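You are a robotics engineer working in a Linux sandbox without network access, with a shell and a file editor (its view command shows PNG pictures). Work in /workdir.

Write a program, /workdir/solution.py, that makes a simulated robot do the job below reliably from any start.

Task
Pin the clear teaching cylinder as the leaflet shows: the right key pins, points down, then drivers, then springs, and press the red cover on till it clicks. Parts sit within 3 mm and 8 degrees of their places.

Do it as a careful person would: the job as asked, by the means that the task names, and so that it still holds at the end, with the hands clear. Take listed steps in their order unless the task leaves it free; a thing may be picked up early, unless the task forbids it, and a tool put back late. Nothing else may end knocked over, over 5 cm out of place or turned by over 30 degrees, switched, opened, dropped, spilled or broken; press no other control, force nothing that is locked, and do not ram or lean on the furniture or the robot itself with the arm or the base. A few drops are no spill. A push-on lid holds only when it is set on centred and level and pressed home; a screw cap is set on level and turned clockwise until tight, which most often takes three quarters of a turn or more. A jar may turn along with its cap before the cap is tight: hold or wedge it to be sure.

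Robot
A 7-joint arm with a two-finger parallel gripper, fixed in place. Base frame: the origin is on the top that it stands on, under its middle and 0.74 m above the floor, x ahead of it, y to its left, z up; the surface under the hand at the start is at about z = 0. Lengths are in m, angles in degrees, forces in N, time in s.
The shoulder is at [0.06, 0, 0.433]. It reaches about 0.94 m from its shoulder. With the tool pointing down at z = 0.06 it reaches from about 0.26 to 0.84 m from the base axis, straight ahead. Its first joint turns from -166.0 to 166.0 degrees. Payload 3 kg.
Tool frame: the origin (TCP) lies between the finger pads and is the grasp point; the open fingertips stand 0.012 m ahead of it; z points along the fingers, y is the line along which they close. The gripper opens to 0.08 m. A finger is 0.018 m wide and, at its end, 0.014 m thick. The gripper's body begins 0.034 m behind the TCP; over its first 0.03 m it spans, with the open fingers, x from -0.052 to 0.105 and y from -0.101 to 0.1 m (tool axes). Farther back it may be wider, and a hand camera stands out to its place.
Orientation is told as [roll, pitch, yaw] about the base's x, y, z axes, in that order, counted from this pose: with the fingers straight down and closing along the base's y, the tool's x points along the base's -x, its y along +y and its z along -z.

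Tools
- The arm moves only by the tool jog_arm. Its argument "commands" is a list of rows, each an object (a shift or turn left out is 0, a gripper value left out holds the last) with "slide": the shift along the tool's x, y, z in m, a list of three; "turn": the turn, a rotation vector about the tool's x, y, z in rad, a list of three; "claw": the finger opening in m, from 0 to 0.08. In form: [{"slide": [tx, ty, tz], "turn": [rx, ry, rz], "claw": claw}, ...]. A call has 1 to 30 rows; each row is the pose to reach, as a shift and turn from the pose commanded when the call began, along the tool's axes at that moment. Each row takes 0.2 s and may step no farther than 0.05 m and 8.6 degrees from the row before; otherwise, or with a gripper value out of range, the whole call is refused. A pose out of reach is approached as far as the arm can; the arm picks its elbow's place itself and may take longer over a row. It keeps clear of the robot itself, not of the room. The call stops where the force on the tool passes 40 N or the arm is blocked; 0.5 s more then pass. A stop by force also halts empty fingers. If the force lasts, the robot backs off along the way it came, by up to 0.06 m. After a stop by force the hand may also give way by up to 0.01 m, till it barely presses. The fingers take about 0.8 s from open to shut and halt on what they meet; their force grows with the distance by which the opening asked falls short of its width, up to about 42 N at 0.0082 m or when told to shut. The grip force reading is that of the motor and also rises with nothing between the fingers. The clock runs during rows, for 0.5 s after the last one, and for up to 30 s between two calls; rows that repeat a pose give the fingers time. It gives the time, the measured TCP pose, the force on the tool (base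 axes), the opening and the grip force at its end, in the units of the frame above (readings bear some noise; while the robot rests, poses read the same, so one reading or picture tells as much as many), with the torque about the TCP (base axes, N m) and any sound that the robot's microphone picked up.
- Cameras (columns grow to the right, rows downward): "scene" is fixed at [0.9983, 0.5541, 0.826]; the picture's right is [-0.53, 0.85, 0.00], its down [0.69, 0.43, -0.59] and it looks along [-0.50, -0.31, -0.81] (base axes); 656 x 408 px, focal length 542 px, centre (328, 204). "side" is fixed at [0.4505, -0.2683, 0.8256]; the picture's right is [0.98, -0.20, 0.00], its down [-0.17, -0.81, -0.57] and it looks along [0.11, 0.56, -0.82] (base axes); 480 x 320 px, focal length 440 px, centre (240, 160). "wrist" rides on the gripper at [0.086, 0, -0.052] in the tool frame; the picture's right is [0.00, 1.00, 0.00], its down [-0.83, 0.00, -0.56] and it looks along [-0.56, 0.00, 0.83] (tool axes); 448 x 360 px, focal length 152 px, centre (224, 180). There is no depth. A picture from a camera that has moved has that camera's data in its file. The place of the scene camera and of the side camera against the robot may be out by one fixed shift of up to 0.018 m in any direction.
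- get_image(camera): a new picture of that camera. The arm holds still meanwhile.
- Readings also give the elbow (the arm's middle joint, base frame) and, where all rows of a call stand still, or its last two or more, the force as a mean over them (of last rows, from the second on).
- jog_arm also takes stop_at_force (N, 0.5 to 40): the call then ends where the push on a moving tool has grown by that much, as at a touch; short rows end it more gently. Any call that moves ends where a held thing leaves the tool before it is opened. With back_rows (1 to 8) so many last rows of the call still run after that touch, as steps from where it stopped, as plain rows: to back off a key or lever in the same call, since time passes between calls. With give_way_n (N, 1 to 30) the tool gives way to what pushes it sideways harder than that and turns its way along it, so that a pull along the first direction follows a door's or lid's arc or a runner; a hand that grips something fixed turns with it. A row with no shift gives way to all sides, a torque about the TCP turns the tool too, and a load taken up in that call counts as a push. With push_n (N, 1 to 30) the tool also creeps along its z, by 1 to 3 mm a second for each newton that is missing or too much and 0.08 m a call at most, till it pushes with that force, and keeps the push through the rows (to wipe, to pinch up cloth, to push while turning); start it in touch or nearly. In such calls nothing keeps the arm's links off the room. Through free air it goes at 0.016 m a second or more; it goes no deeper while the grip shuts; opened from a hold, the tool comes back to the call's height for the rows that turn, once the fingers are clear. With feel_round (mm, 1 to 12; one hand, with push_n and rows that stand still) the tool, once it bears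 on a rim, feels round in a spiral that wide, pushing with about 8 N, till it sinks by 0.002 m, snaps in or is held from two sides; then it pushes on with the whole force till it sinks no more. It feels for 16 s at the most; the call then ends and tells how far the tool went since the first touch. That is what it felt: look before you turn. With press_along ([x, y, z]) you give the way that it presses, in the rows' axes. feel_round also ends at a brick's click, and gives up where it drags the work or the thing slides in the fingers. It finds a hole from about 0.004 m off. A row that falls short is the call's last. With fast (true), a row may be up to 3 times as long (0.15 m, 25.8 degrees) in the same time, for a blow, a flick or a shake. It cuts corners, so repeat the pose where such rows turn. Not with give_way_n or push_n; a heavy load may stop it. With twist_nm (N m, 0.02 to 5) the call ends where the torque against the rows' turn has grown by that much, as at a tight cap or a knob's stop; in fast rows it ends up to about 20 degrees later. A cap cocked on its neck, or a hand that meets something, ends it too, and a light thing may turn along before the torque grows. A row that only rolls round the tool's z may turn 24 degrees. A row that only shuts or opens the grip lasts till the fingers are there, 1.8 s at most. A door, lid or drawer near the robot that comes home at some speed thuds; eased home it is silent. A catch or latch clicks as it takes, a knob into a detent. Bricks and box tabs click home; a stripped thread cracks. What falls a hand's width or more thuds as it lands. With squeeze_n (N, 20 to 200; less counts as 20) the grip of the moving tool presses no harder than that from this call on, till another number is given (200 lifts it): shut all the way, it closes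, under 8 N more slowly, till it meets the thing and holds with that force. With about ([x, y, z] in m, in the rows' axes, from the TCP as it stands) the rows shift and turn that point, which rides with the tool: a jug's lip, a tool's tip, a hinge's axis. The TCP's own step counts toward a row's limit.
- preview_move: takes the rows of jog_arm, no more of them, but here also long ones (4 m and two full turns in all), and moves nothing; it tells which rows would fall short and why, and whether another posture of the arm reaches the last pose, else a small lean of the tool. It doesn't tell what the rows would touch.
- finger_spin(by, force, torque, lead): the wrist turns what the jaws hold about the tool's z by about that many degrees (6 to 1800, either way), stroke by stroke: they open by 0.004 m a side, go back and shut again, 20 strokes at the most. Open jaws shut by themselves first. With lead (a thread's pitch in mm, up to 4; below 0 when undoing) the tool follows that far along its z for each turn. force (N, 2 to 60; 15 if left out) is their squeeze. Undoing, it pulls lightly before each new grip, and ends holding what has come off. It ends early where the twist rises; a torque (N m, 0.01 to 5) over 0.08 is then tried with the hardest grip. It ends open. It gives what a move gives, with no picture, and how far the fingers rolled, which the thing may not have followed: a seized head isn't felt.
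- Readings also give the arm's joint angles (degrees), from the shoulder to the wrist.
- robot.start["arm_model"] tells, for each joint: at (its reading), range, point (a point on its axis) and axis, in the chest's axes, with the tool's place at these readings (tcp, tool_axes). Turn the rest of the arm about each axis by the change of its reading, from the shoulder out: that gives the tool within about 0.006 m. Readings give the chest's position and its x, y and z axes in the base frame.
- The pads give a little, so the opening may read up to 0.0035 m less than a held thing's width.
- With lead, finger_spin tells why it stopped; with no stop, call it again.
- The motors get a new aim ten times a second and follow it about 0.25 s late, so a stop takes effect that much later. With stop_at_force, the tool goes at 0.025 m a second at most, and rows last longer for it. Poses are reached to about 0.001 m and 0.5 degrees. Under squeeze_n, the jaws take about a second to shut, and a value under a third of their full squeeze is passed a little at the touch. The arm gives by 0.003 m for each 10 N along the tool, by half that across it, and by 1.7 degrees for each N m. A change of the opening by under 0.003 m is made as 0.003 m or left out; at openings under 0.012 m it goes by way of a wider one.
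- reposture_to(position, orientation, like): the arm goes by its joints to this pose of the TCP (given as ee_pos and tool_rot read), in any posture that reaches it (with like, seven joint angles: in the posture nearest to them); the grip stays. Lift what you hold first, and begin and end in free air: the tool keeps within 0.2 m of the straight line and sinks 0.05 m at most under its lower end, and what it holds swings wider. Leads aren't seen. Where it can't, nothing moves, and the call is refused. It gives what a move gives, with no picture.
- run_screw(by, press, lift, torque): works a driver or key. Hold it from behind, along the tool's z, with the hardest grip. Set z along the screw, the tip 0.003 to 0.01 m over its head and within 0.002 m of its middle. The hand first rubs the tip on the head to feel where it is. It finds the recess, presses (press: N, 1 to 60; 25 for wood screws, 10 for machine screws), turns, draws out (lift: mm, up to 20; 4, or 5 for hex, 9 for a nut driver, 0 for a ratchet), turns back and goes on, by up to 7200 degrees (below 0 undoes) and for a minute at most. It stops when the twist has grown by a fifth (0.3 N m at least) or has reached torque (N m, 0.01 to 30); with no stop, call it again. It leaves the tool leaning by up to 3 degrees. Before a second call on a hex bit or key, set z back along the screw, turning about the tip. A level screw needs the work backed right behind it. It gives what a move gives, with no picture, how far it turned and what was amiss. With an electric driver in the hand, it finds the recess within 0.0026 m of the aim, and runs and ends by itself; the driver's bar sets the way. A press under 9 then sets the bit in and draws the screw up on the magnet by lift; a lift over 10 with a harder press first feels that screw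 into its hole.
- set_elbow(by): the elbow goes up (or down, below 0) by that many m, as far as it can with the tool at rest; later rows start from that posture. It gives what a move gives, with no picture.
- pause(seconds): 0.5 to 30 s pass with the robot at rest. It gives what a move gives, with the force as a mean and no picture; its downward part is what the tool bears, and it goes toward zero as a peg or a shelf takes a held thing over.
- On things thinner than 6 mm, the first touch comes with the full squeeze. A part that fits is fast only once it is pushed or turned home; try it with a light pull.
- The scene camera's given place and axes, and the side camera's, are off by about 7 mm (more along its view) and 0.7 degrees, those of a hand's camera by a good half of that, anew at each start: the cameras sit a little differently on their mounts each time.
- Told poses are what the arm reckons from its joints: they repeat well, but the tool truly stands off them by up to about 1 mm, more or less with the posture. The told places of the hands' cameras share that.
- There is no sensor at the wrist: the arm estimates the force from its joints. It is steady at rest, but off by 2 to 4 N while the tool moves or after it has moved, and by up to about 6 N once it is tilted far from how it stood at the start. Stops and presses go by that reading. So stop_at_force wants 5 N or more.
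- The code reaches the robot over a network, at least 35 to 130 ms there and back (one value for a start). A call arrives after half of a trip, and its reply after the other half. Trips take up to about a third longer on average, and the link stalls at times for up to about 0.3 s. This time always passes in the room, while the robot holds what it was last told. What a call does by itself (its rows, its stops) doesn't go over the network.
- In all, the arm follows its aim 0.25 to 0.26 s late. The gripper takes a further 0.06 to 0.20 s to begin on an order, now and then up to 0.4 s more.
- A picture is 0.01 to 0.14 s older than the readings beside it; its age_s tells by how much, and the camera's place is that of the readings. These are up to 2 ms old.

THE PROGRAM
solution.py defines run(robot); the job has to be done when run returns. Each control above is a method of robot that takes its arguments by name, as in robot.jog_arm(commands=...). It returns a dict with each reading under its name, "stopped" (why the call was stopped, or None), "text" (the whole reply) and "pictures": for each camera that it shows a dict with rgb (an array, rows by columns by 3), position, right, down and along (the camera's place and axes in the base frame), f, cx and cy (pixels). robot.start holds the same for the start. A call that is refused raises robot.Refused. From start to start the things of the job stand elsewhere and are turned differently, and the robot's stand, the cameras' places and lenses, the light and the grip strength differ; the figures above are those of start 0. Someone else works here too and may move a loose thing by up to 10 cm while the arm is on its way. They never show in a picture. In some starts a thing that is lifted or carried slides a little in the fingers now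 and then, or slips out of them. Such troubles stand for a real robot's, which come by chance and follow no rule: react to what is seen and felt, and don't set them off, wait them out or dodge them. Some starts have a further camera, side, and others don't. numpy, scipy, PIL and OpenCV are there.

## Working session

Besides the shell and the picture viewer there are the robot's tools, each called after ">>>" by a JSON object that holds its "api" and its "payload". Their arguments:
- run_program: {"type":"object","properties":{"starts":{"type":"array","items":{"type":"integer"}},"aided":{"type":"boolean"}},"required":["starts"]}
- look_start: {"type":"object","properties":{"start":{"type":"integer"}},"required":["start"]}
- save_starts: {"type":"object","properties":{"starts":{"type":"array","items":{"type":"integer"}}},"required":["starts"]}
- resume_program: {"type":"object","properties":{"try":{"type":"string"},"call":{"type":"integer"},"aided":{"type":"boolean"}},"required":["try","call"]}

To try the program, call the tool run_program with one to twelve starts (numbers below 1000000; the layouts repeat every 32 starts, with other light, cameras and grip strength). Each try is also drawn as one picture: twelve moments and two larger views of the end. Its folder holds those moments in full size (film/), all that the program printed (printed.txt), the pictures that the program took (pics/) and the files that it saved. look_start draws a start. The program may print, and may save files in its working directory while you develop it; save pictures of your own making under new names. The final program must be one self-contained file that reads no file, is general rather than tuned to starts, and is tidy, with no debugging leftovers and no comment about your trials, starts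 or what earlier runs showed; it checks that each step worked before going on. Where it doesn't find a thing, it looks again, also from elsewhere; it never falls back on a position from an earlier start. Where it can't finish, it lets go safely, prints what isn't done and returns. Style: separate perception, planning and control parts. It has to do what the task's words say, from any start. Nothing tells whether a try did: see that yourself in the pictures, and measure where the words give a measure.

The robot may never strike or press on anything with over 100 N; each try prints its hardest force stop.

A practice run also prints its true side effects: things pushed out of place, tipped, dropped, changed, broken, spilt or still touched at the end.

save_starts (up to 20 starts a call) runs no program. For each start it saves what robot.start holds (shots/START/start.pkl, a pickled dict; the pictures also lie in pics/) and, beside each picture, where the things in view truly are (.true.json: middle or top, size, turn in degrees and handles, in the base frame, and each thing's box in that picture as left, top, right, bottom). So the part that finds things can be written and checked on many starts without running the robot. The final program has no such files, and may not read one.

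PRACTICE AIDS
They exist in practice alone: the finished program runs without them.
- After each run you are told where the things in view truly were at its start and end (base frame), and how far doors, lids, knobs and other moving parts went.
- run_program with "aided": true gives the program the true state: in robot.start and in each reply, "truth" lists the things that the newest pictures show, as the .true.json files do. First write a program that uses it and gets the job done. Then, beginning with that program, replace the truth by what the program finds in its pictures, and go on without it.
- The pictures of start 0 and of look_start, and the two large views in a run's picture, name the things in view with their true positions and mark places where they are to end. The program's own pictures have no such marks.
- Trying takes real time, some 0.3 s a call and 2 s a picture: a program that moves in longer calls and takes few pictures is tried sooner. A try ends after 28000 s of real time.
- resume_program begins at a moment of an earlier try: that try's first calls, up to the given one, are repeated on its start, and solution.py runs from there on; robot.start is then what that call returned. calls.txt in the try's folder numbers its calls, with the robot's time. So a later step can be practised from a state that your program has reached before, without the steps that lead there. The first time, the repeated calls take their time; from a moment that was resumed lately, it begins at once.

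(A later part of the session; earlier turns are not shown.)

```bash
cd /workdir; grep -n "" runs/053_start168/out.txt | grep -v "check_cyl\|let_go\|tour #" | awk -F: '$1>44 && $1<120' | cut -c1-300 | grep -v "^[0-9]*: *fetch\|is_in.*True" | head -50; grep -n "left the\|heard" runs/053_start168/spy.txt | cut -c1-330
```

```text
46: insert #127-134 blue_0^-90(0.3 -0.0 13.8 0.73) 4 -> True
49:fill #115-135 blue 4 -> None
50:  approach #135-143 opt[driver(415.5 62.6 15.0 0.44) P(415.5 62.6 25.5|38 0 0) g28] driver(415.5 62.6 15.0 0.44) -> opt[driver(415.6 62.6 15.0 0.52) P(415.6 62.6 25.5|38 0 0) g28] err [-0.2 -0.7  0. ] brass 
51:  take #143-145 opt[driver(415.6 62.6 15.0 0.52) P(415.6 62.6 25.5|38 0 0) g28] -> driver_180^-90(0.5 -0.0 10.3 0.52)
54: insert #146-153 driver_180^-90(0.5 -0.0 10.3 0.52) 0 -> True
57:fill #135-154 driver 0 -> None
58:  approach #154-162 opt[driver(364.6 177.8 15.0 0.43) P(364.6 177.8 25.5|52 0 0) g28] driver(364.6 177.8 15.0 0.43) -> opt[driver(364.7 177.9 15.0 0.55) P(364.7 177.9 25.5|52 0 0) g28] err [0.3 0.1 0. ] brass 
59:  take #162-164 opt[driver(364.7 177.9 15.0 0.55) P(364.7 177.9 25.5|52 0 0) g28] -> driver_-0^-90(0.5 -0.0 10.3 0.55)
62: insert #165-172 driver_-0^-90(0.5 -0.0 10.3 0.55) 1 -> True
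65:fill #154-173 driver 1 -> None
66:  approach #173-181 opt[driver(398.6 100.8 15.0 0.42) P(398.6 100.8 25.5|45 0 0) g28] driver(398.6 100.8 15.0 0.42) -> opt[driver(398.5 101.0 15.0 0.56) P(398.5 101.0 25.5|45 0 0) g28] err [0.3 0.4 0. ] brass 
67:  take #181-183 opt[driver(398.5 101.0 15.0 0.56) P(398.5 101.0 25.5|45 0 0) g28] -> driver_0^-90(0.1 0.0 10.6 0.56)
70: insert #184-191 driver_0^-90(0.1 0.0 10.6 0.56) 2 -> True
73:fill #173-192 driver 2 -> None
74:  approach #192-199 opt[driver(381.6 139.2 15.0 0.40) P(381.6 139.2 25.5|83 0 0) g28] driver(381.6 139.2 15.0 0.40) -> opt[driver(381.4 139.3 15.0 0.56) P(381.4 139.3 25.5|83 0 0) g28] err [-0.3  0.6  0. ] brass 
75:  take #199-201 opt[driver(381.4 139.3 15.0 0.56) P(381.4 139.3 25.5|83 0 0) g28] -> driver_-0^-90(0.1 0.0 10.6 0.56)
78: insert #202-209 driver_-0^-90(0.1 0.0 10.6 0.56) 3 -> True
81:fill #192-210 driver 3 -> None
82:  approach #210-218 opt[driver(432.2 24.0 15.0 0.38) P(432.2 24.0 25.5|30 0 0) g28] driver(432.2 24.0 15.0 0.38) -> opt[driver(432.3 24.3 15.0 0.50) P(432.3 24.3 25.5|30 0 0) g28] err [-0.4  0.1  0. ] brass 
83:  take #218-220 opt[driver(432.3 24.3 15.0 0.50) P(432.3 24.3 25.5|30 0 0) g28] -> driver_180^-90(0.2 -0.0 10.6 0.50)
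84:   move #220-221 P(432.3 24.7 41.6|30 -0 0) P(432.3 24.7 180.0|30 -0 0) -> False P(432.2 24.9 180.0|30 0 0) [-0.6, 0.1, -1.2] the held thing left the tool
85:  lift #220-221 -> False
89: survey #252-252 [10] -> None F(516.6 282.6 45.0) S(652.7 513.6 7.6|-0.2 0.1 173.4) 1 2 orange(520.5 147.0 13.5 0.43) pink(634.0 185.3 22.5 0.29) spring(668.3 342.9 16.0 0.62) spring(717.7 177.9 12.0 0.61) spring(698.3 313.0 16.0 0.57) spring(512.1 449.3 12.0 0.56) spring_124(97.1 589.1 7.0 0.50)
90: all_on_table #252-252 driver -> False
93: is_in #252-257 driver 4 -> False
94: clear_top #257-275 driver -> False
95:  choose #275-275 driver 4 -> None
99: survey #304-304 [10] -> None F(516.0 282.9 45.2) S(652.8 513.2 7.3|0.2 0.0 173.5) 1 2 orange(520.2 146.3 13.5 0.50) pink(634.5 184.3 22.5 0.26) spring(697.5 313.2 16.0 0.66) spring(716.5 178.3 12.0 0.58) spring(668.3 342.6 16.0 0.56) spring(511.2 447.4 12.0 0.50) spring(478.9 364.4 12.0 0.50)
100: all_on_table #304-304 driver -> False
103: is_in #304-309 driver 4 -> False
104: clear_top #309-327 driver -> False
105:  choose #327-327 driver 4 -> None
109: survey #358-358 [10] -> None F(516.0 282.9 45.3) S(652.2 512.0 8.0|0.0 0.0 173.3) 1 2 orange(520.6 147.2 13.5 0.49) pink(633.0 184.8 22.5 0.29) spring(668.9 342.6 16.0 0.61) spring(698.5 313.4 16.0 0.59) spring(478.7 364.5 12.0 0.59) spring(717.3 177.3 12.0 0.56) spring(512.1 448.6 12.0 0.47)
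110: all_on_table #358-358 driver -> False
113: is_in #358-363 driver 4 -> False
114: clear_top #363-381 driver -> False
115:  choose #381-381 driver 4 -> None
119: survey #409-409 [10] -> None F(516.2 282.9 45.2) S(652.9 513.4 7.2|0.3 0.0 173.4) 1 2 orange(521.3 146.9 13.5 0.51) pink(634.5 185.2 22.5 0.34) spring(717.3 176.9 12.0 0.62) spring(697.7 312.6 16.0 0.59) spring(478.9 364.3 12.0 0.59) spring(668.3 343.0 16.0 0.56) spring(511.3 447.9 12.0 0.53)
221:221 jog fill/fetch/lift/move 375.2 [0.4322, 0.0249, 0.18] [0.3, 0.1, 30.3] [-0.6, 0.1, -1.2] 0.0 [4.5, 5.5, -0.5, 160.4, 1.2, 14.3, -27.4]  stopped in row 7: the held thing left the tool; the commanded pose is now the measured one
222:222 jog fill/let_go 376.0 [0.4322, 0.0249, 0.18] [0.4, 0.2, 30.3] [0.0, -0.4, -0.2] 0.0 [4.5, 5.5, -0.5, 160.4, 1.2, 14.5, -27.4]  heard: thud
223:223 jog fill/let_go/release 377.2 [0.4322, 0.0249, 0.18] [0.4, 0.2, 30.3] [0.1, -0.4, -0.2] 0.0279 [4.5, 5.5, -0.5, 160.4, 1.2, 14.5, -27.4]  heard: thud, thud, thud
```

```bash
cd /workdir; ls; wc -l src/*; cat src/q_job.py
```

```text
__pycache__
bench117.py
body.py
body_a1.py
body_a2.py
body_c.py
body_d.py
body_n.py
body_r.py
body_s.py
body_t.py
body_u.py
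body_v.py
body_w.py
body_x.py
build.sh
data.py
dev.py
devlog.py
devtrace.py
e1.py
e2.py
ed.py
final_a.py
geo.py
kin.py
lib0.py
mont.py
pics
rep.py
runs
sh.py
shots
solution.py
src
src_024
src_043
src_048
src_052
start0
t1.py
t10.py
t100.py
t101.py
t102.py
t103.py
t104.py
t105.py
t106.py
t107.py
t108.py
t109.py
t11.py
t110.py
t111.py
t112.py
t113.py
t114.py
t115.py
t116.py
t117.py
t118.py
t119.py
t12.py
t13.py
t2.py
t20.py
t21.py
t22.py
t23.py
t24.py
t25.py
t26.py
t27.py
t28.py
t29.py
t3.py
t30.py
t31.py
t32.py
t33.py
t34.py
t35.py
t36.py
t37.py
t38.py
t39.py
t4.py
t40.py
t41.py
t42.py
t43.py
t44.py
t45.py
t46.py
t47.py
t48.py
t49.py
t5.py
t50.py
t51.py
t52.py
t53.py
t54.py
t55.py
t56.py
t57.py
t58.py
t59.py
t6.py
t60.py
t61.py
t62.py
t63.py
t64.py
t65.py
t66.py
t67.py
t68.py
t69.py
t7.py
t70.py
t71.py
t72.py
t73.py
t74.py
t75.py
t76.py
t77.py
t78.py
t79.py
t8.py
t80.py
t81.py
t82.py
t83.py
t84.py
t85.py
t86.py
t87.py
t88.py
t89.py
t9.py
t90.py
t91.py
t92.py
t93.py
t94.py
t95.py
t96.py
t97.py
t98.py
t99.py
t_cal.py
t_cal2.py
tab.py
tw.py
up.py
v
   288 src/a_head.py
   267 src/b_view.py
   117 src/c_cyl.py
    99 src/d_fix.py
    83 src/e_cover.py
   238 src/f_parts.py
   241 src/m_plan.py
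   426 src/n_plan.py
   113 src/p_arm.py
   477 src/q_job.py
  2349 total
class GaveUp(Exception):
    """The job can't go on; the text says why."""


class Job:
    """The steps of the leaflet, each checked and, if need be, tried again."""

    def __init__(self, robot):
        self.arm = Arm(robot)
        self.bench = None
        self.steps = [(kind, n % 5) for n, kind in enumerate(KEY_PINS + ("driver",) * 5 + ("spring",) * 5)]
        self.tours = itertools.cycle(TOURS)
        self.taken_from = None  # the grasp of what is in the fingers
        self.load = SMALL_LOAD  # points on the fingers and on what they hold
        self.home = None        # where the part of the present step was first taken from

    def planner(self, without=None):
        return Planner(self.arm.kinematics, self.bench, without)

    def rise(self):
        return self.arm.move(*way_up(self.arm.pose))

    def travel(self, goal, claw=None):
        """Go up, across and down to a pose.  False if the arm didn't get there."""
        way = self.planner().route(self.arm.pose, goal, self.load)
        if way is None or (self.arm.pose.p[2] < TRAVEL_Z - 0.005 and not self.rise()):
            return False
        self.arm.straighten()
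        if not self.arm.move(*way[1:], claw=claw):
            return False
        self.arm.straighten()
        return goal.p[2] > TRAVEL_Z - 0.001 or self.arm.move(goal)

    def hover(self, pose, gap):
        """Go to just above a grasp.  If that fails, the grasp is avoided from now on."""
        if self.travel(above(pose), claw=gap):
            return True
        self.bench.failed_poses.append(pose)
        return False

    # ---- Finding things ----

    def find_cylinder(self):
        """Find the cylinder from the room, then calibrate the hand camera on it."""
        arm = self.arm
        arm.move(arm.pose.at_height(max(0.31, arm.pose.p[2])))
        room = [View(arm.robot.start["pictures"]["scene"])]
        for _ in range(3):
            arm.untangle()
            places = [found for view in room
                      for found in search_cylinder(view, view.on_level(view.centre, 0.05), 0.4, 2)]
            for _, place in sorted(places, key=lambda found: -found[0])[:2]:
                shots = self.circle_cylinder(place, room)
                if shots:
                    return shots
            drawn_back = Pose(0.35 * heading(arm.kinematics.bearing(arm.pose.p)) + 0.45 * UP, arm.pose.yaw)
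            arm.move(arm.kinematics.unwound(drawn_back))
            room = arm.look_from_room()
        raise GaveUp("the cylinder was not found")

    def circle_cylinder(self, place, room):
        """Pictures of the cylinder from four sides; None if it isn't at that place."""
        arm, bearing = self.arm, self.arm.kinematics.bearing(place.at([0, 0, 0]))
        if not arm.move(arm.kinematics.unwound(Pose(place.at([0, 0, 0.30]), bearing))):
            return None
        overview = arm.shoot()
        score, place = search_cylinder(hand_view(*overview, arm.mount), [place.x, place.y], 0.12)[0]
        if score < 0.15:
            return None
        shots = []
        for swing in np.radians([-90, 0, 90, 180]):
            arm.move(arm.kinematics.unwound(Pose(place.at([0, 0, 0.20]), bearing + swing)))
            arm.straighten()
            shots.append(arm.shoot())
        fit = calibrate(shots, place)
        if fit is None:
            arm.move(arm.pose.at_height(0.31))
            return None
        arm.mount, place = fit
        views = [hand_view(*shot, arm.mount) for shot in shots + [overview]]
        self.bench = Bench(place, find_leaflet(views + room[:1], [place.x, place.y]))
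        return shots

    def tour(self):
        """Pictures from all over the table."""
        poses = self.planner().lookouts(*next(self.tours))
        return [self.arm.shoot() for pose in poses if self.travel(pose, claw=0.08)]

    def survey(self, shots):
        """Bring the bench up to date from pictures taken all over it."""
        bench = self.bench
        centre, bench.cover = [bench.cylinder.x, bench.cylinder.y], None
        views = [hide_fixtures(hand_view(*shot, self.arm.mount), bench) for shot in shots]
        if not views:
            raise GaveUp("the arm can't get to where it sees the table")
        bench.trays, bench.strips = find_holders(views, bench)
        bench.cover = locate_cover(views, bench, centre, 0.48)
        parts = find_parts([hide_fixtures(view, bench) for view in views], bench, centre, 0.46)
        name_brass(parts, bench, self.wanted("yellow") > 0)
        springs = rank_springs(parts, bench)
        count = max(self.wanted("spring"), sum(spring.score > SURE_SPRING for spring in springs))
        bench.parts = [part for part in parts if part.kind != "spring"] + springs[:count]
        bench.guesses = springs[count:count + 10]

    def prepare(self):
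        shots = self.find_cylinder() + self.tour()
        fit = calibrate(shots, self.bench.cylinder)
        if fit:
            self.arm.mount, self.bench.cylinder = fit
        self.survey(shots)

    def check_cylinder(self, view):
        """Bring the cylinder's place up to date from a view of its top."""
        cylinder = self.bench.cylinder
        if (view.origin - cylinder.at([0, 0, TOP_Z]))[2] < 0.05:
            return
        fit = fit_cylinder(view, cylinder, 0.008)
        if fit is None:
            fit = fit_cylinder(view, search_cylinder(view, [cylinder.x, cylinder.y], 0.12)[0][1], 0.004)
        if fit:
            self.bench.cylinder = min((fit[0], fit[0].reversed()), key=lambda p: abs(wrap(p.yaw - cylinder.yaw)))

    # ---- Pins and springs ----

    def wanted(self, kind):
        """How many parts of a kind are still to go in."""
        return sum(step[0] == kind for step in self.steps)

    def candidates(self, kind):
        """The listed parts of a kind, the likeliest first, and no more than are wanted."""
        parts = sorted((part for part in self.bench.parts if part.kind == kind), key=lambda part: -part.score)
        return parts[:self.wanted(kind)]

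    def is_ready(self, part):
        """Whether a part can go in as it is.  A key pin that fell may stand on its flat end."""
        if part.stands:
            return part.kind not in KEY_PINS or self.home is None or np.linalg.norm(part.centre - self.home) < 0.004
        return part.lies and not part.is_doubtful

    def choose(self, kind, index):
        """The grasp of a part of that kind, and the part as it is listed; None if there is none."""
        guesses = self.bench.guesses if kind == "spring" else []
        for parts in [self.candidates(kind)] + [[guess] for guess in guesses]:
            grasps = ((self.planner(part).grasp(part, index), part) for part in parts if self.is_ready(part))
            pinches = ((self.planner(part).pinch(part), part) for part in parts)
            rolls = ((self.planner(part).roll(part), part) for part in parts)
            for option, part in itertools.chain(grasps, pinches, rolls):
                if option:
                    return option, part
        return None

    def approach(self, option, listed):
        """Look at a part from above and from near its grasp.  The grasp made exact, or None."""
        planner, part, views = self.planner(listed), option.part, []
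        overhead = planner.viewpoint(part.centre + above(option.pose).p - option.pose.p, option.pose.yaw, 0.16)
        if overhead and self.travel(overhead, claw=option.gap):
            views.append(self.arm.look())
        if not self.hover(option.pose, option.gap):
            return None
        if planner.in_sight(option.pose, part) or not views:
            views.append(self.arm.look())
        seen = refit_part(views, part, self.bench)
        self.bench.forget(listed)
        if seen is None:
            return None
        exact = option.following(seen)
        is_as_planned = abs(seen.axis @ part.axis) > 0.95 if option.is_pinch else (
            seen.axis @ part.axis > 0.98 and self.is_ready(seen))
        if (not is_as_planned or np.linalg.norm(seen.centre - part.centre) > 0.004
                or planner.finger_room(exact.pose, exact.gap) < 0.0):
            self.bench.parts.append(seen)
            return None
        return exact

    def holds(self, width):
        return -0.0035 < self.arm.gap - width < 0.0015

    def lift(self):
        """Draw what is held out of its place, and up.  False if it was lost."""
        return self.arm.move(self.arm.pose.moved(LIFT * UP), *way_up(self.arm.pose))

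    def release(self, gap):
        self.arm.grip(gap)
        self.taken_from, self.load = None, SMALL_LOAD
        self.rise()

    def take(self, option):
        """Shut the fingers on a part.  The part in the tool's frame, or None."""
        arm = self.arm
        self.taken_from = option
        if not arm.lower(option.pose, force=8, step=0.004) and arm.pose.p[2] > option.pose.p[2] + 0.002:
            self.bench.failed_poses.append(option.pose)
            return None
        arm.grip(0.0, squeeze_n=25 if option.part.stands else 35)
        if not (arm.gap > RADIUS if option.is_pinch else self.holds(2 * RADIUS)):
            return None
        if self.home is None:
            self.home = option.part.centre
        return arm.pose.gripping(option.part, arm.gap)

    def lay_down(self, held):
        """Lay a held part on the open table, where it can be seen and taken well."""
        plan = self.planner().lay_down(held, self.arm.pose)
        if plan and self.travel(above(plan[0])):
            self.arm.lower(plan[0], force=6, step=0.003)
            self.release(self.arm.gap + 0.008)
            self.bench.parts.append(plan[1])
            return True
        return False

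    def fetch(self, kind, index):
        """Lift a part so that it can go into a chamber.  The part in the tool's frame, or None."""
        for _ in range(16):
            choice = self.choose(kind, index)
            if choice is None:
                return None
            option = self.approach(*choice)
            if option is None:
                continue
            if option.stroke:
                self.arm.stroke(option.pose, option.pose.moved(option.stroke * option.pose.axes[:, 1]))
                return None
            held = self.take(option)
            if held is None and self.arm.gap < RADIUS:  # nothing was there
                self.let_go()
            elif held is None or not self.lift():
                return None
            elif not option.is_pinch:
                return held
            elif not self.lay_down(held):
                return None
        return None

    def insert(self, held, index):
        """Carry a held part to a chamber and let it in.  False if it didn't get there."""
        arm = self.arm
        mouth = self.planner().over_chamber(index, held, arm.pose)
        if mouth is None or not self.travel(mouth.at_height(TRAVEL_Z)):
            return False
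        for attempt in range(4):
            self.check_cylinder(arm.look())
            if not self.holds(2 * RADIUS):
                return False
            mouth = mouth.placing(held.foot, self.bench.cylinder.at(chamber(index)))
            inside = mouth.at_height(TOP_Z + tips_below(mouth.pitch) + 0.0015)
            arm.lower(mouth.moved(0.003 * UP), force=7, step=0.004)
            if not arm.lower(inside) and self.holds(2 * RADIUS):
                arm.feel_round(4 + attempt, 6)
            miss = arm.pose.p - inside.p
            if miss[2] < 0.002 and np.hypot(*miss[:2]) < 0.009 and self.holds(2 * RADIUS):
                self.release(0.021)
                return True
            self.rise()
        return False

    def is_in(self, kind, index):
        """Whether a part is seen in its chamber, from where the hand is or else from the front."""
        for attempt in range(2):
            front = attempt and self.planner().over_chamber(index, Part(kind, 0.01 * UP, -UP), self.arm.pose)
            if not attempt or (front and self.travel(front.at_height(TRAVEL_Z - 0.02), claw=0.03)):
                view = self.arm.look()
                self.check_cylinder(view)
                if shows_in_chamber(view, kind, index, self.bench.cylinder):
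                    return True
        return False

    def let_go(self):
        """Put what is in the fingers back where it came from, and lift the hand."""
        arm, option = self.arm, self.taken_from
        if option is None:
            self.rise()
            return
        arm.follow([arm.pose])  # fingers that have just lost their hold are still shutting
        if arm.gap > 0.008 and arm.pose.p[2] > option.pose.p[2] + 0.003:
            if self.travel(above(option.pose)):
                arm.lower(option.pose, step=0.003)
        self.release(max(option.gap, arm.gap + 0.006))

    def clear_top(self, kind):
        """Feel along the cylinder's top for a part that came to rest there.  True if there was one."""
        arm, cylinder = self.arm, self.bench.cylinder
        for index in range(5):
            pose = self.planner().fingertips_at(cylinder.at(chamber(index, TOP_Z + 0.002)))
            if not (arm.move(pose, claw=0.07, stop_at_force=10) if index else self.travel(pose, claw=0.07)):
                break
            arm.grip(0.0, squeeze_n=25)
            if arm.gap > RADIUS:
                part = Part(kind, cylinder.at(chamber(index, TOP_Z + RADIUS)), cylinder.axes[:, 0], score=1.0)
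                held = arm.pose.gripping(part, arm.gap)
                if self.lift():
                    self.lay_down(held)
                return True
            arm.grip(0.07)
        return False

    def all_on_table(self, kind):
        """Whether as many parts of a kind are in sight as are still to go in."""
        sure = [part for part in self.candidates(kind) if kind != "spring" or part.score > SURE_SPRING]
        return len(sure) == self.wanted(kind)

    def fill(self, kind, index):
        """Get one part into a chamber."""
        self.home, self.bench.guesses = None, []  # guesses are worth a try only after a fresh survey
        for _ in range(10):
            held = self.fetch(kind, index)
            let_in = held and self.insert(held, index)
            if let_in and self.is_in(kind, index):
                return
            self.let_go()
            self.survey(self.tour())
            if self.home is not None and not self.all_on_table(kind):
                if self.is_in(kind, index) or (not self.clear_top(kind) and let_in):
                    return
        raise GaveUp(f"no {kind} could be put into chamber {index + 1}")

    # ---- The cover ----

    def find_cover(self):
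        """Look for the cover on the cylinder, else all over the table."""
        cylinder = self.bench.cylinder
        seat = Solid(cylinder.at([0, 0, COVER_SEAT_Z]), cylinder.axes)
        if self.travel(self.planner().fingertips_at(seat.centre).at_height(0.20), claw=0.08):
            view = self.arm.look()
            guess = refit_cover(view, seat) or search_cover([view], seat.centre, 0.16, TOP_Z - 0.003)
            self.bench.cover = guess and refit_cover(view, guess)
        if self.bench.cover is None:
            self.survey(self.tour())

    def approach_cover(self, pose, gap):
        """Look at the cover from above a pose that was planned for it.  The pose made exact, or None."""
        planned = self.bench.cover
        if not self.hover(pose, gap):
            return None
        seen = self.bench.cover = refit_cover(self.arm.look(), planned)
        if seen is None or np.abs(seen.at(COVER_CORNERS) - planned.at(COVER_CORNERS)).max() > 0.006:
            return None
        swing = Rotation.from_matrix(seen.axes @ planned.axes.T).as_rotvec()[2]
        return replace(pose, p=seen.centre + turn("z", swing) @ (pose.p - planned.centre), yaw=pose.yaw + swing)

    def drag_cover(self, start, end):
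        """Draw the cover over the table with the fingertips, to where it can be taken."""
        arm, touch = self.arm, self.approach_cover(start, 0.0)
        if touch:
            arm.stroke(touch, end.moved(touch.p - start.p))
            self.bench.cover = locate_cover([arm.look()], self.bench, arm.pose.p, 0.12)

    def take_cover(self, option):
        """Pick the cover up.  Its place in the tool's frame, or None."""
        arm, pose = self.arm, self.approach_cover(option.pose, option.gap)
        if pose is None:
            return None
        cover, self.bench.cover = self.bench.cover, None
        arm.lower(pose, force=8, step=0.004)
        arm.grip(0.0, squeeze_n=200)
        held = arm.pose.relative(cover)
        self.taken_from, self.load = replace(option, pose=pose), cover_load(held)
        is_held = self.holds(extent(cover, pose.axes[:, 1])) if is_level(cover) else arm.gap > 0.012
        return held if is_held and self.lift() else None

    def see_held_cover(self, held, view):
        """The cover in the tool's frame, as a view shows it."""
        seen = fit_in_hand(view, self.arm.pose.carrying(held), self.arm.pose)
        return self.arm.pose.relative(seen) if seen else held

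    def set_cover_down(self, held, place):
        """Carry the held cover to a place on the table and let go of it there."""
        arm, planner, width = self.arm, self.planner(), self.arm.gap
        if self.travel(above(planner.bringing(squared(held, ACROSS), place))) and self.holds(width):
            pose = planner.bringing(squared(self.see_held_cover(held, arm.look()), ACROSS), place)
            arm.lower(pose.moved(0.006 * UP), force=8, step=0.004)
            arm.lower(pose.moved(-0.001 * UP), force=6, step=0.001)
            self.release(width + 0.015)
            self.bench.cover = place

    def seat_cover(self, held):
        """Carry the held cover to the cylinder, slip it over the top and let go of it there."""
        arm, width = self.arm, self.arm.gap
        for attempt in range(6):
            seat, aside = self.planner().over_top(held, arm.pose), -0.055 * self.bench.cylinder.axes[:, 1]
            if seat is None or not self.travel(seat.moved(aside).at_height(TRAVEL_Z)):
                return
            view = arm.look()
            held = self.see_held_cover(held, view)
            view.hide(arm.pose.carrying(held).at(COVER_CORNERS * [1.02, 1.1, 1.2]))
            self.check_cylinder(view)
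            seat = self.planner().over_top(held, arm.pose)
            if seat is None or not self.holds(width) or not arm.move(seat.at_height(TRAVEL_Z)):
                return
            arm.lower(seat.moved(0.011 * UP), force=8, step=0.004)
            arm.lower(seat, force=6, step=0.001)
            for feel in (False, True):
                if feel:
                    arm.feel_round(3 + attempt, 8)
                if not self.holds(width):
                    return
                held = self.see_held_cover(held, arm.look())
                if arm.has_clicked or is_down(arm.pose.carrying(held), self.bench.cylinder):
                    self.release(0.046)
                    return

    def press_cover(self):
        """Press on the seated cover, harder each time, till it clicks."""
        arm = self.arm
        for along, forces in ((0.0, (15, 25, 33, 40)), (-0.035, (25, 35)), (0.035, (25, 35))):
            rest = self.planner().fingertips_at(self.bench.cover.at([along, 0, COVER_SIZE[2] / 2]))
            if arm.has_clicked or not self.travel(rest.moved(0.008 * UP), claw=0.0):
                break
            for force in forces:
                arm.lower(rest.moved(-0.016 * UP), force=force, step=0.001)
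                arm.move(rest.moved(0.004 * UP))
                if arm.has_clicked:
                    break
        self.bench.cover = None

    def move_cover(self, may_drag):
        """Take the cover to the cylinder; or turn it if it isn't face up; or draw it nearer if it is hard to take."""
        cover = self.bench.cover
        planner = self.planner(cover)
        if is_face_up(cover):
            grasp, place = planner.cover_grasp(cover), None
        else:
            grasp, place = planner.cover_turn(cover) or planner.cover_shift(cover) or (None, None)
        needs_drag = not grasp or (may_drag and not place)
        stroke = needs_drag and not stands_on_end(cover) and planner.cover_drag(cover, grasp)
        if stroke:
            self.drag_cover(*stroke)
        elif grasp:
            held = self.take_cover(grasp)
            if held and place:
                self.set_cover_down(held, place)
            elif held:
                self.seat_cover(held)
        else:
            self.bench.cover = None
        self.let_go()

    def put_cover_on(self):
        """Do what the cover's place calls for, till it has clicked and is seen to be on."""
        self.arm.has_clicked, presses = False, 0
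        for attempt in range(30):
            cover, cylinder = self.bench.cover, self.bench.cylinder
            if cover is None:
                self.find_cover()
            elif self.arm.has_clicked and cover.centre[2] > TOP_Z - 0.01:
                return
            elif not is_down(cover, cylinder):
                self.arm.has_clicked = False
                self.move_cover(may_drag=attempt < 5 and cover.centre[2] < BOARD_Z)
            elif presses < 2:
                presses += 1
                self.press_cover()
            else:
                raise GaveUp("the cover is on but did not click")
        raise GaveUp("the cover could not be put on")

    def work(self):
        self.prepare()
        while self.steps:
            self.fill(*self.steps[0])
            del self.steps[0]
        self.put_cover_on()

    def stand_clear(self):
        self.let_go()
        self.arm.move(self.arm.pose.at_height(max(0.25, self.arm.pose.p[2])))


def run(robot):
    job = Job(robot)
    try:
        job.work()
        print("Done: the key pins, drivers and springs are in, and the cover has clicked.")
    except (GaveUp, robot.Refused) as reason:
        left = [f"{kind} in chamber {index + 1}" for kind, index in job.steps] + ["the cover"]
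        print(f"Stopped: {reason}. Not done: {', '.join(left)}.")
    finally:
        job.stand_clear()
```

```bash
cd /workdir; cat src/p_arm.py; cat src/m_plan.py
```

```text
# =============================================================================
# Control
# =============================================================================

class Arm:
    """Moves the tool by absolute poses and takes pictures."""

    def __init__(self, robot):
        self.robot, self.reading = robot, robot.start
        self.kinematics = Kinematics(robot.start)
        self.mount = np.zeros(6)
        self.has_clicked = False

    @property
    def pose(self):
        roll, pitch, yaw = np.radians(self.reading["tool_rot"])
        return self.kinematics.unwound(Pose(np.array(self.reading["ee_pos"]), yaw, pitch, roll))

    @property
    def gap(self):
        return self.reading["finger_gap"]

    def follow(self, poses, claw=None, **options):
        """Go through poses, one in each row.  False if the arm was stopped or would not go."""
        start = self.pose
        rows = [{"slide": start.local(pose.p).tolist(),
                 "turn": Rotation.from_matrix(start.axes.T @ pose.axes).as_rotvec().tolist(),
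                 **({} if claw is None else {"claw": claw})} for pose in poses]
        try:
            self.reading = self.robot.jog_arm(commands=rows, **options)
        except self.robot.Refused:
            return False
        self.has_clicked |= bool(re.search(r"heard:.*(snap|click)", self.reading["text"]))
        return not self.reading["stopped"]

    def move(self, *goals, step=0.04, **options):
        """Go from pose to pose in straight lines.  False if the arm didn't get there."""
        poses = [self.pose]
        for goal in goals:
            poses += poses[-1].towards(goal, step, np.radians(7.5)) + [goal]
        del poses[0]
        while poses:
            turned = np.cumsum([0] + [abs(b.yaw - a.yaw) + abs(b.pitch - a.pitch) for a, b in zip(poses, poses[1:30])])
            count = np.searchsorted(turned, np.radians(100))
            if not self.follow(poses[:count], **options) or np.linalg.norm(self.pose.p - poses[count - 1].p) > 0.006:
                return False
            del poses[:count]
            if poses:
                self.straighten()
                poses[:1] = self.pose.towards(poses[0], step, np.radians(7.5))
        return True

    @property
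    def joints(self):
        return np.radians(self.reading["joint angles"])

    def take_postures(self, postures):
        """Go by the joints from posture to posture, as far as the robot finds a way."""
        for joints in postures:
            tcp, tool, _, _ = self.kinematics.forward(joints)
            angles = Rotation.from_matrix(tool @ FINGERS_DOWN).as_euler("xyz", degrees=True)
            try:
                self.reading = self.robot.reposture_to(position=tcp.tolist(), orientation=angles.tolist(),
                                                       like=np.degrees(joints).tolist())
            except self.robot.Refused:
                return
            if self.reading["stopped"]:
                return

    def straighten(self):
        """Straight moves twist the arm bit by bit; in free air, this takes it back to its plain posture."""
        if self.pose.p[2] > TRAVEL_Z - 0.03:
            self.take_postures(self.kinematics.way_to_plain(self.pose, self.joints))

    def untangle(self):
        """Get the arm into its plain posture, wherever it has started."""
        self.take_postures(self.kinematics.way_off_post(self.joints))
        self.straighten()

    def lower(self, goal, force=5, step=0.0015):
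        """Go straight down to a pose, gently.  False if the tool met something before."""
        return self.move(goal.at_height(self.pose.p[2] - 0.0005), goal, step=step, stop_at_force=force)

    def bear_down(self, poses, push, **options):
        """Go through poses while pushing straight down."""
        return self.follow(poses, push_n=push, press_along=(self.pose.axes.T @ -UP).tolist(), **options)

    def stroke(self, start, end):
        """Press the fingertips on what lies at a pose, and draw them along to another."""
        self.lower(start.moved(0.002 * UP), force=8, step=0.004)
        self.bear_down([self.pose] * 8, 8)
        self.bear_down(self.pose.towards(end.moved(self.pose.p - start.p), 0.006, np.radians(3)), 8)
        self.move(above(self.pose))

    def feel_round(self, width, push):
        self.bear_down([self.pose] * 3, push, feel_round=width)

    def grip(self, claw, **options):
        self.follow([self.pose], claw, **options)

    def shoot(self):
        """A picture from the hand, with the pose and the opening that go with it."""
        return self.robot.get_image(camera="wrist")["pictures"]["wrist"], self.pose, self.gap

    def look(self):
        return hand_view(*self.shoot(), self.mount)

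    def look_from_room(self):
        """New views from the fixed cameras."""
        cameras = [name for name in ("scene", "side") if name in self.robot.start["pictures"]]
        return [View(self.robot.get_image(camera=name)["pictures"][name]) for name in cameras]


# =============================================================================
# Planning
# =============================================================================

FINGERS_DOWN = np.diag([-1.0, 1.0, -1.0])
ACROSS = np.array([0.0, 1.0, 0.0])  # the tool's axis along which the fingers close
FINGER_REACH, FINGER_HALF_WIDTH, FINGER_THICKNESS = 0.012, 0.009, 0.014
CAMERA_PLACE = np.array([0.086, 0.0, -0.052])
CAMERA_AXES = turn("zy", np.radians([90, -34.2]))
FOREARM = np.array([(0, -0.02, 0.064), (0, 0.03, 0.064), (0, 0.08, 0.064),  # balls: back from the wrist, aside, radius
                    (0.07, 0.08, 0.06), (0.14, 0.06, 0.06), (0.21, 0.02, 0.07), (0.28, 0, 0.07), (0.36, 0, 0.11)])
POST = ((-0.200, 0.135, 0.103), (-0.115, 0.218, 0.900))     # corners of the post behind the arm,
STAND = (((-0.220, -0.145, 0.066), (0.149, 0.218, 0.103)),  # of the slab that both are bolted to,
         ((-0.100, -0.100, 0.000), (0.100, 0.100, 0.066)),  # of its foot
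         ((-0.090, -0.080, 0.103), (0.135, 0.080, 0.330)))  # and of the arm's base
CLEAR_OF_POST = np.radians([75, -15, 0, 140, 0, 55, 0])  # a plain posture, with the hand high
TRAVEL_Z = 0.18                            # a held part clears the cylinder with the TCP this high
APPROACH = 0.035                           # from so far above a grasp the camera takes its last look
LIFT = 0.016                               # by so much a part is drawn up to get it out of its socket
ROLL = 0.018                               # so far can a part roll under the shut fingertips
SWINGS = np.radians([0, -45, 45, -90, 90, -135, 135, 180])
TOURS = ((1.0, 0.0), (1.4, 0.5), (0.75, -1.0), (1.2, -0.5))  # how wide each goes, and how the hand is turned
HANDY = 0.9                                # a grasp of the cover that costs less is near its middle and upright
DRAGS = grid((0.025, 0.045, 0.07, 0.10, 0.13), np.radians([0, -22, 22, -45, 45]),  # length, turn, direction
             np.radians(np.arange(0, 360, 30)))
TWIST_SHARE = 0.75                         # so much of the fingertips' turn does the dragged cover follow


@dataclass
class Pose:
    """A pose of the tool.  Pitch above zero raises the camera's side; yaw is not wrapped."""
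    p: np.ndarray
    yaw: float
    pitch: float = 0.0
    roll: float = 0.0

    @property
    def axes(self):
        return turn("xyz", [self.roll, self.pitch, self.yaw]) @ FINGERS_DOWN

    def at(self, local):
        return np.asarray(local) @ self.axes.T + self.p

    def local(self, points):
        return (np.asarray(points) - self.p) @ self.axes

    def moved(self, shift):
        return replace(self, p=self.p + shift)

    def at_height(self, z):
        return replace(self, p=np.array([self.p[0], self.p[1], z]))

    def is_like(self, other):
        return np.linalg.norm(self.p - other.p) < 0.02 and np.trace(self.axes.T @ other.axes) > 2.93

    def placing(self, local, point):
        """The pose with these axes that has a point of the tool at a given place."""
        return replace(self, p=point - self.axes @ local)

    def gripping(self, part, gap):
        """A part in the tool's frame, once the fingers have shut on its sides or on its ends."""
        axis = unit((part.axis @ self.axes + 1e-9) * (ACROSS if gap > 2.6 * RADIUS else 1 - ACROSS))
        return replace(part, centre=self.local(part.centre) * (1 - ACROSS), axis=axis)

    def carrying(self, solid):
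        """Where a solid that is given in the tool's frame is."""
        return Solid(self.at(solid.centre), self.axes @ solid.axes)

    def relative(self, solid):
        return Solid(self.local(solid.centre), self.axes.T @ solid.axes)

    def towards(self, other, step, angle_step):
        """Evenly spaced poses from here (left out) to another pose."""
        start, end = (np.r_[q.p, q.yaw, q.pitch, q.roll] for q in (self, other))
        way = end - start
        count = int(max(np.linalg.norm(way[:3]) / step, np.linalg.norm(way[3:]) / angle_step)) + 1
        return [Pose(x[:3], *x[3:]) for x in start + way * np.arange(1, count + 1)[:, None] / count]


class Kinematics:
    """The arm's joints, from the model that the robot gives."""

    def __init__(self, start):
        model, chest = start["arm_model"], np.array(start["chest axes"]).T
        origin = np.array(start["chest position"])
        self.zero, self.limits = np.radians(model["at"]), np.radians(model["range"])
        self.points = np.array(model["point"]) @ chest.T + origin
        self.axes = unit(np.array(model["axis"]) @ chest.T)
        self.tcp, self.tool = chest @ model["tcp"] + origin, chest @ np.array(model["tool_axes"]).T

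    def bearing(self, point):
        """The direction of a point, seen from the first joint."""
        return np.arctan2(point[1] - self.points[0, 1], point[0] - self.points[0, 0])

    def unwound(self, pose):
        """The same pose, with its yaw counted so that the last joint lies within its range."""
        middle = self.bearing(pose.p) - self.limits[6].mean()
        return replace(pose, yaw=middle + wrap(pose.yaw - middle))

    def forward(self, joints):
        turns = Rotation.from_rotvec(self.axes * (joints - self.zero)[:, None]).as_matrix()
        rotation, shift, points, axes = np.eye(3), np.zeros(3), [], []
        for point, axis, step in zip(self.points, self.axes, turns):
            points.append(rotation @ point + shift)
            axes.append(rotation @ axis)
            shift, rotation = shift + rotation @ (point - step @ point), rotation @ step
        return rotation @ self.tcp + shift, rotation @ self.tool, np.array(points), np.array(axes)

    def too_far(self, pose):
        """Whether the wrist can't get to a pose even with the arm stretched."""
        shoulder, elbow, wrist = self.points[[1, 3, 5]]
        near, far = (wrist - self.tcp) @ self.tool, pose.local(shoulder)
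        needed = np.hypot(np.hypot(*far[:2]) - np.hypot(*near[:2]), far[2] - near[2])
        return needed > np.linalg.norm(elbow - shoulder) + np.linalg.norm(wrist - elbow)

    def solve(self, pose, spare=0.1, start=None):
        """Joint angles for a pose, with some turn to spare in the last; None if there are none.

        They are those of the plain posture, elbow up; or, from a start, those that a straight move ends with.
        """
        if self.too_far(pose):
            return None
        bearing, goal = self.bearing(pose.p), pose.axes
        joints = np.array([bearing, 0.7, 0.0, 2.0, 0.0, 0.5, bearing - pose.yaw]) if start is None else start
        shares = np.array([1, 1, 0.4 if start is None else 1, 1, 1, 1, 1])
        low, high = self.limits[:, 0] + 0.05, self.limits[:, 1] - 0.05
        low[3], low[6], high[6] = np.radians(36), low[6] + spare, high[6] - spare
        for _ in range(40):
            joints = np.clip(joints, low, high)
            tcp, tool, points, axes = self.forward(joints)
            error = np.r_[pose.p - tcp, 0.3 * Rotation.from_matrix(goal @ tool.T).as_rotvec()]
            if np.linalg.norm(error) < 3e-4:
                return joints
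            jacobian = np.r_[np.cross(axes, tcp - points).T, 0.3 * axes.T] * shares
            step = jacobian.T @ np.linalg.solve(jacobian @ jacobian.T + 1e-4 * np.eye(6), error)
            joints = joints + step * shares * min(1.0, 0.4 / np.abs(step).max())
        return None

    def links(self, joints):
        """Balls (centres, radii) that hold the wrist and the forearm."""
        _, _, points, axes = self.forward(joints)
        return points[4] + FOREARM[:, :2] @ [-axes[4], axes[5]], FOREARM[:, 2]

    def self_motion(self, pose, start, end, halvings=4):
        """Postures that lead to another one while the tool stays at a pose; None if there are none."""
        first, middle, last = (self.forward(joints)[0] for joints in (start, (start + end) / 2, end))
        if np.linalg.norm(middle - (first + last) / 2) < 0.005:
            return [end]
        between = self.solve(pose, 0.0, (start + end) / 2) if halvings else None
        if between is None:
            return None
        halves = [self.self_motion(pose, *pair, halvings - 1) for pair in ((start, between), (between, end))]
        return halves[0] + halves[1] if all(halves) else None

    def way_to_plain(self, pose, joints):
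        """Postures that untwist the arm.  A wrist that has flipped swings round with the shoulder drawn back."""
        plain, shares = self.solve(pose, 0.0), np.linspace(0, 1, 8)[1:, None]
        if plain is None or np.abs(plain - joints).max() < np.radians(12):
            return []
        swing = joints + shares * (plain - joints) - 0.25 * np.sin(np.pi * shares) * np.eye(7)[1]
        return self.self_motion(pose, joints, plain) or list(swing)

    def way_off_post(self, joints):
        """If the post stands in the crook of the elbow, postures that open it and come back over the shoulder."""
        crook = np.r_[self.links(joints)[0], self.points[:1]][:, :2]
        if cv2.pointPolygonTest(crook.astype(np.float32), np.mean(POST, 0)[:2].tolist(), False) < 0:
            return []
        opened = np.r_[joints[:3], np.radians(45), joints[4:]]
        stops = [joints, opened, opened * [1, 1, 0, 1, 0, 1, 1], CLEAR_OF_POST]
        return [posture for pair in zip(stops, stops[1:]) for posture in np.linspace(*pair, 5)[1:]]


def box_surface(low, high, spacing):
    """Points on the faces of a box."""
    counts = np.ceil((np.array(high) - low) / spacing).astype(int) + 1
    cells = np.indices(counts).reshape(3, -1).T
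    cells = cells[((cells == 0) | (cells == counts - 1)).any(1)]
    return low + cells / (counts - 1) * (np.array(high) - low)


HAND_BODY = np.concatenate([box_surface(*box) for box in (
    ((-0.020, -0.102, -0.050), (0.020, 0.102, -0.034), 0.010),  # palm
    ((-0.032, -0.104, -0.125), (0.032, 0.104, -0.050), 0.018),
    ((-0.053, -0.017, -0.083), (-0.025, 0.017, -0.045), 0.010),  # block on its back
    ((0.070, -0.015, -0.084), (0.106, 0.015, -0.047), 0.010),   # camera
    ((0.030, -0.010, -0.095), (0.070, 0.010, -0.065), 0.015),
    ((-0.075, -0.075, -0.150), (0.050, 0.050, -0.105), 0.025),  # wrist
    ((-0.050, -0.050, -0.270), (0.050, 0.050, -0.150), 0.025))])
FINGER = np.concatenate([
    box_surface((-FINGER_HALF_WIDTH, 0, -0.009), (FINGER_HALF_WIDTH, FINGER_THICKNESS, FINGER_REACH), 0.004),
    box_surface((-0.010, 0.010, -0.019), (0.010, 0.021, -0.009), 0.006),
    box_surface((-0.011, 0.012, -0.034), (0.011, 0.027, -0.019), 0.008)])


def finger_points(gap):
    finger = FINGER + [0, gap / 2, 0]
    return np.r_[finger, finger * [1, -1, 1]]


SMALL_LOAD = finger_points(0.03)
COVER_SURFACE = box_surface(-COVER_SIZE / 2, COVER_SIZE / 2, 0.011)


def cover_load(held):
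    """Points, in the tool's frame, on the held cover and the fingers."""
    return np.r_[finger_points(COVER_SIZE[1]), held.at(COVER_SURFACE)]


class Obstacles:
    """Boxes, and round bars along a box's x axis, that the arm has to keep off."""

    def __init__(self):
        self.centres, self.axes, self.halves = np.zeros((0, 3)), np.zeros((0, 3, 3)), np.zeros((0, 3))
        self.is_round = np.zeros(0, bool)

    def add(self, centre, axes, size, is_round=False):
        self.centres, self.axes = np.r_[self.centres, [centre]], np.r_[self.axes, [axes]]
        self.halves, self.is_round = np.r_[self.halves, [np.array(size) / 2]], np.r_[self.is_round, is_round]

    def add_bar(self, centre, axes, length, radius):
        self.add(centre, axes, [length, 2 * radius, 2 * radius], is_round=True)

    def add_block(self, place, size, height):
        self.add(place.at([0, 0, height / 2]), place.axes, [size[0], size[1], height])

    def distances(self, points, which=slice(None)):
        """For each point, how far off the nearest obstacle is (below zero inside one)."""
        local, bars = np.abs((points - self.centres[which, None]) @ self.axes[which]), self.is_round[which]
        local[bars, :, 1], local[bars, :, 2] = np.hypot(local[bars, :, 1], local[bars, :, 2]), 0.0
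        local -= self.halves[which, None]
        distance = np.linalg.norm(np.maximum(local, 0), axis=2) + np.minimum(local.max(2), 0)
        return distance.min(0, initial=1.0)

    def clearance(self, points, enough=0.025):
        """The least distance of the points from the obstacles, if it is under `enough`."""
        low, high = points.min(0), points.max(0)
        extents = (np.abs(self.axes) @ self.halves[..., None])[..., 0]
        near = (np.abs(self.centres - (low + high) / 2) < extents + (high - low) / 2 + enough).all(1)
        return min(self.distances(points, near).min(), enough)
```

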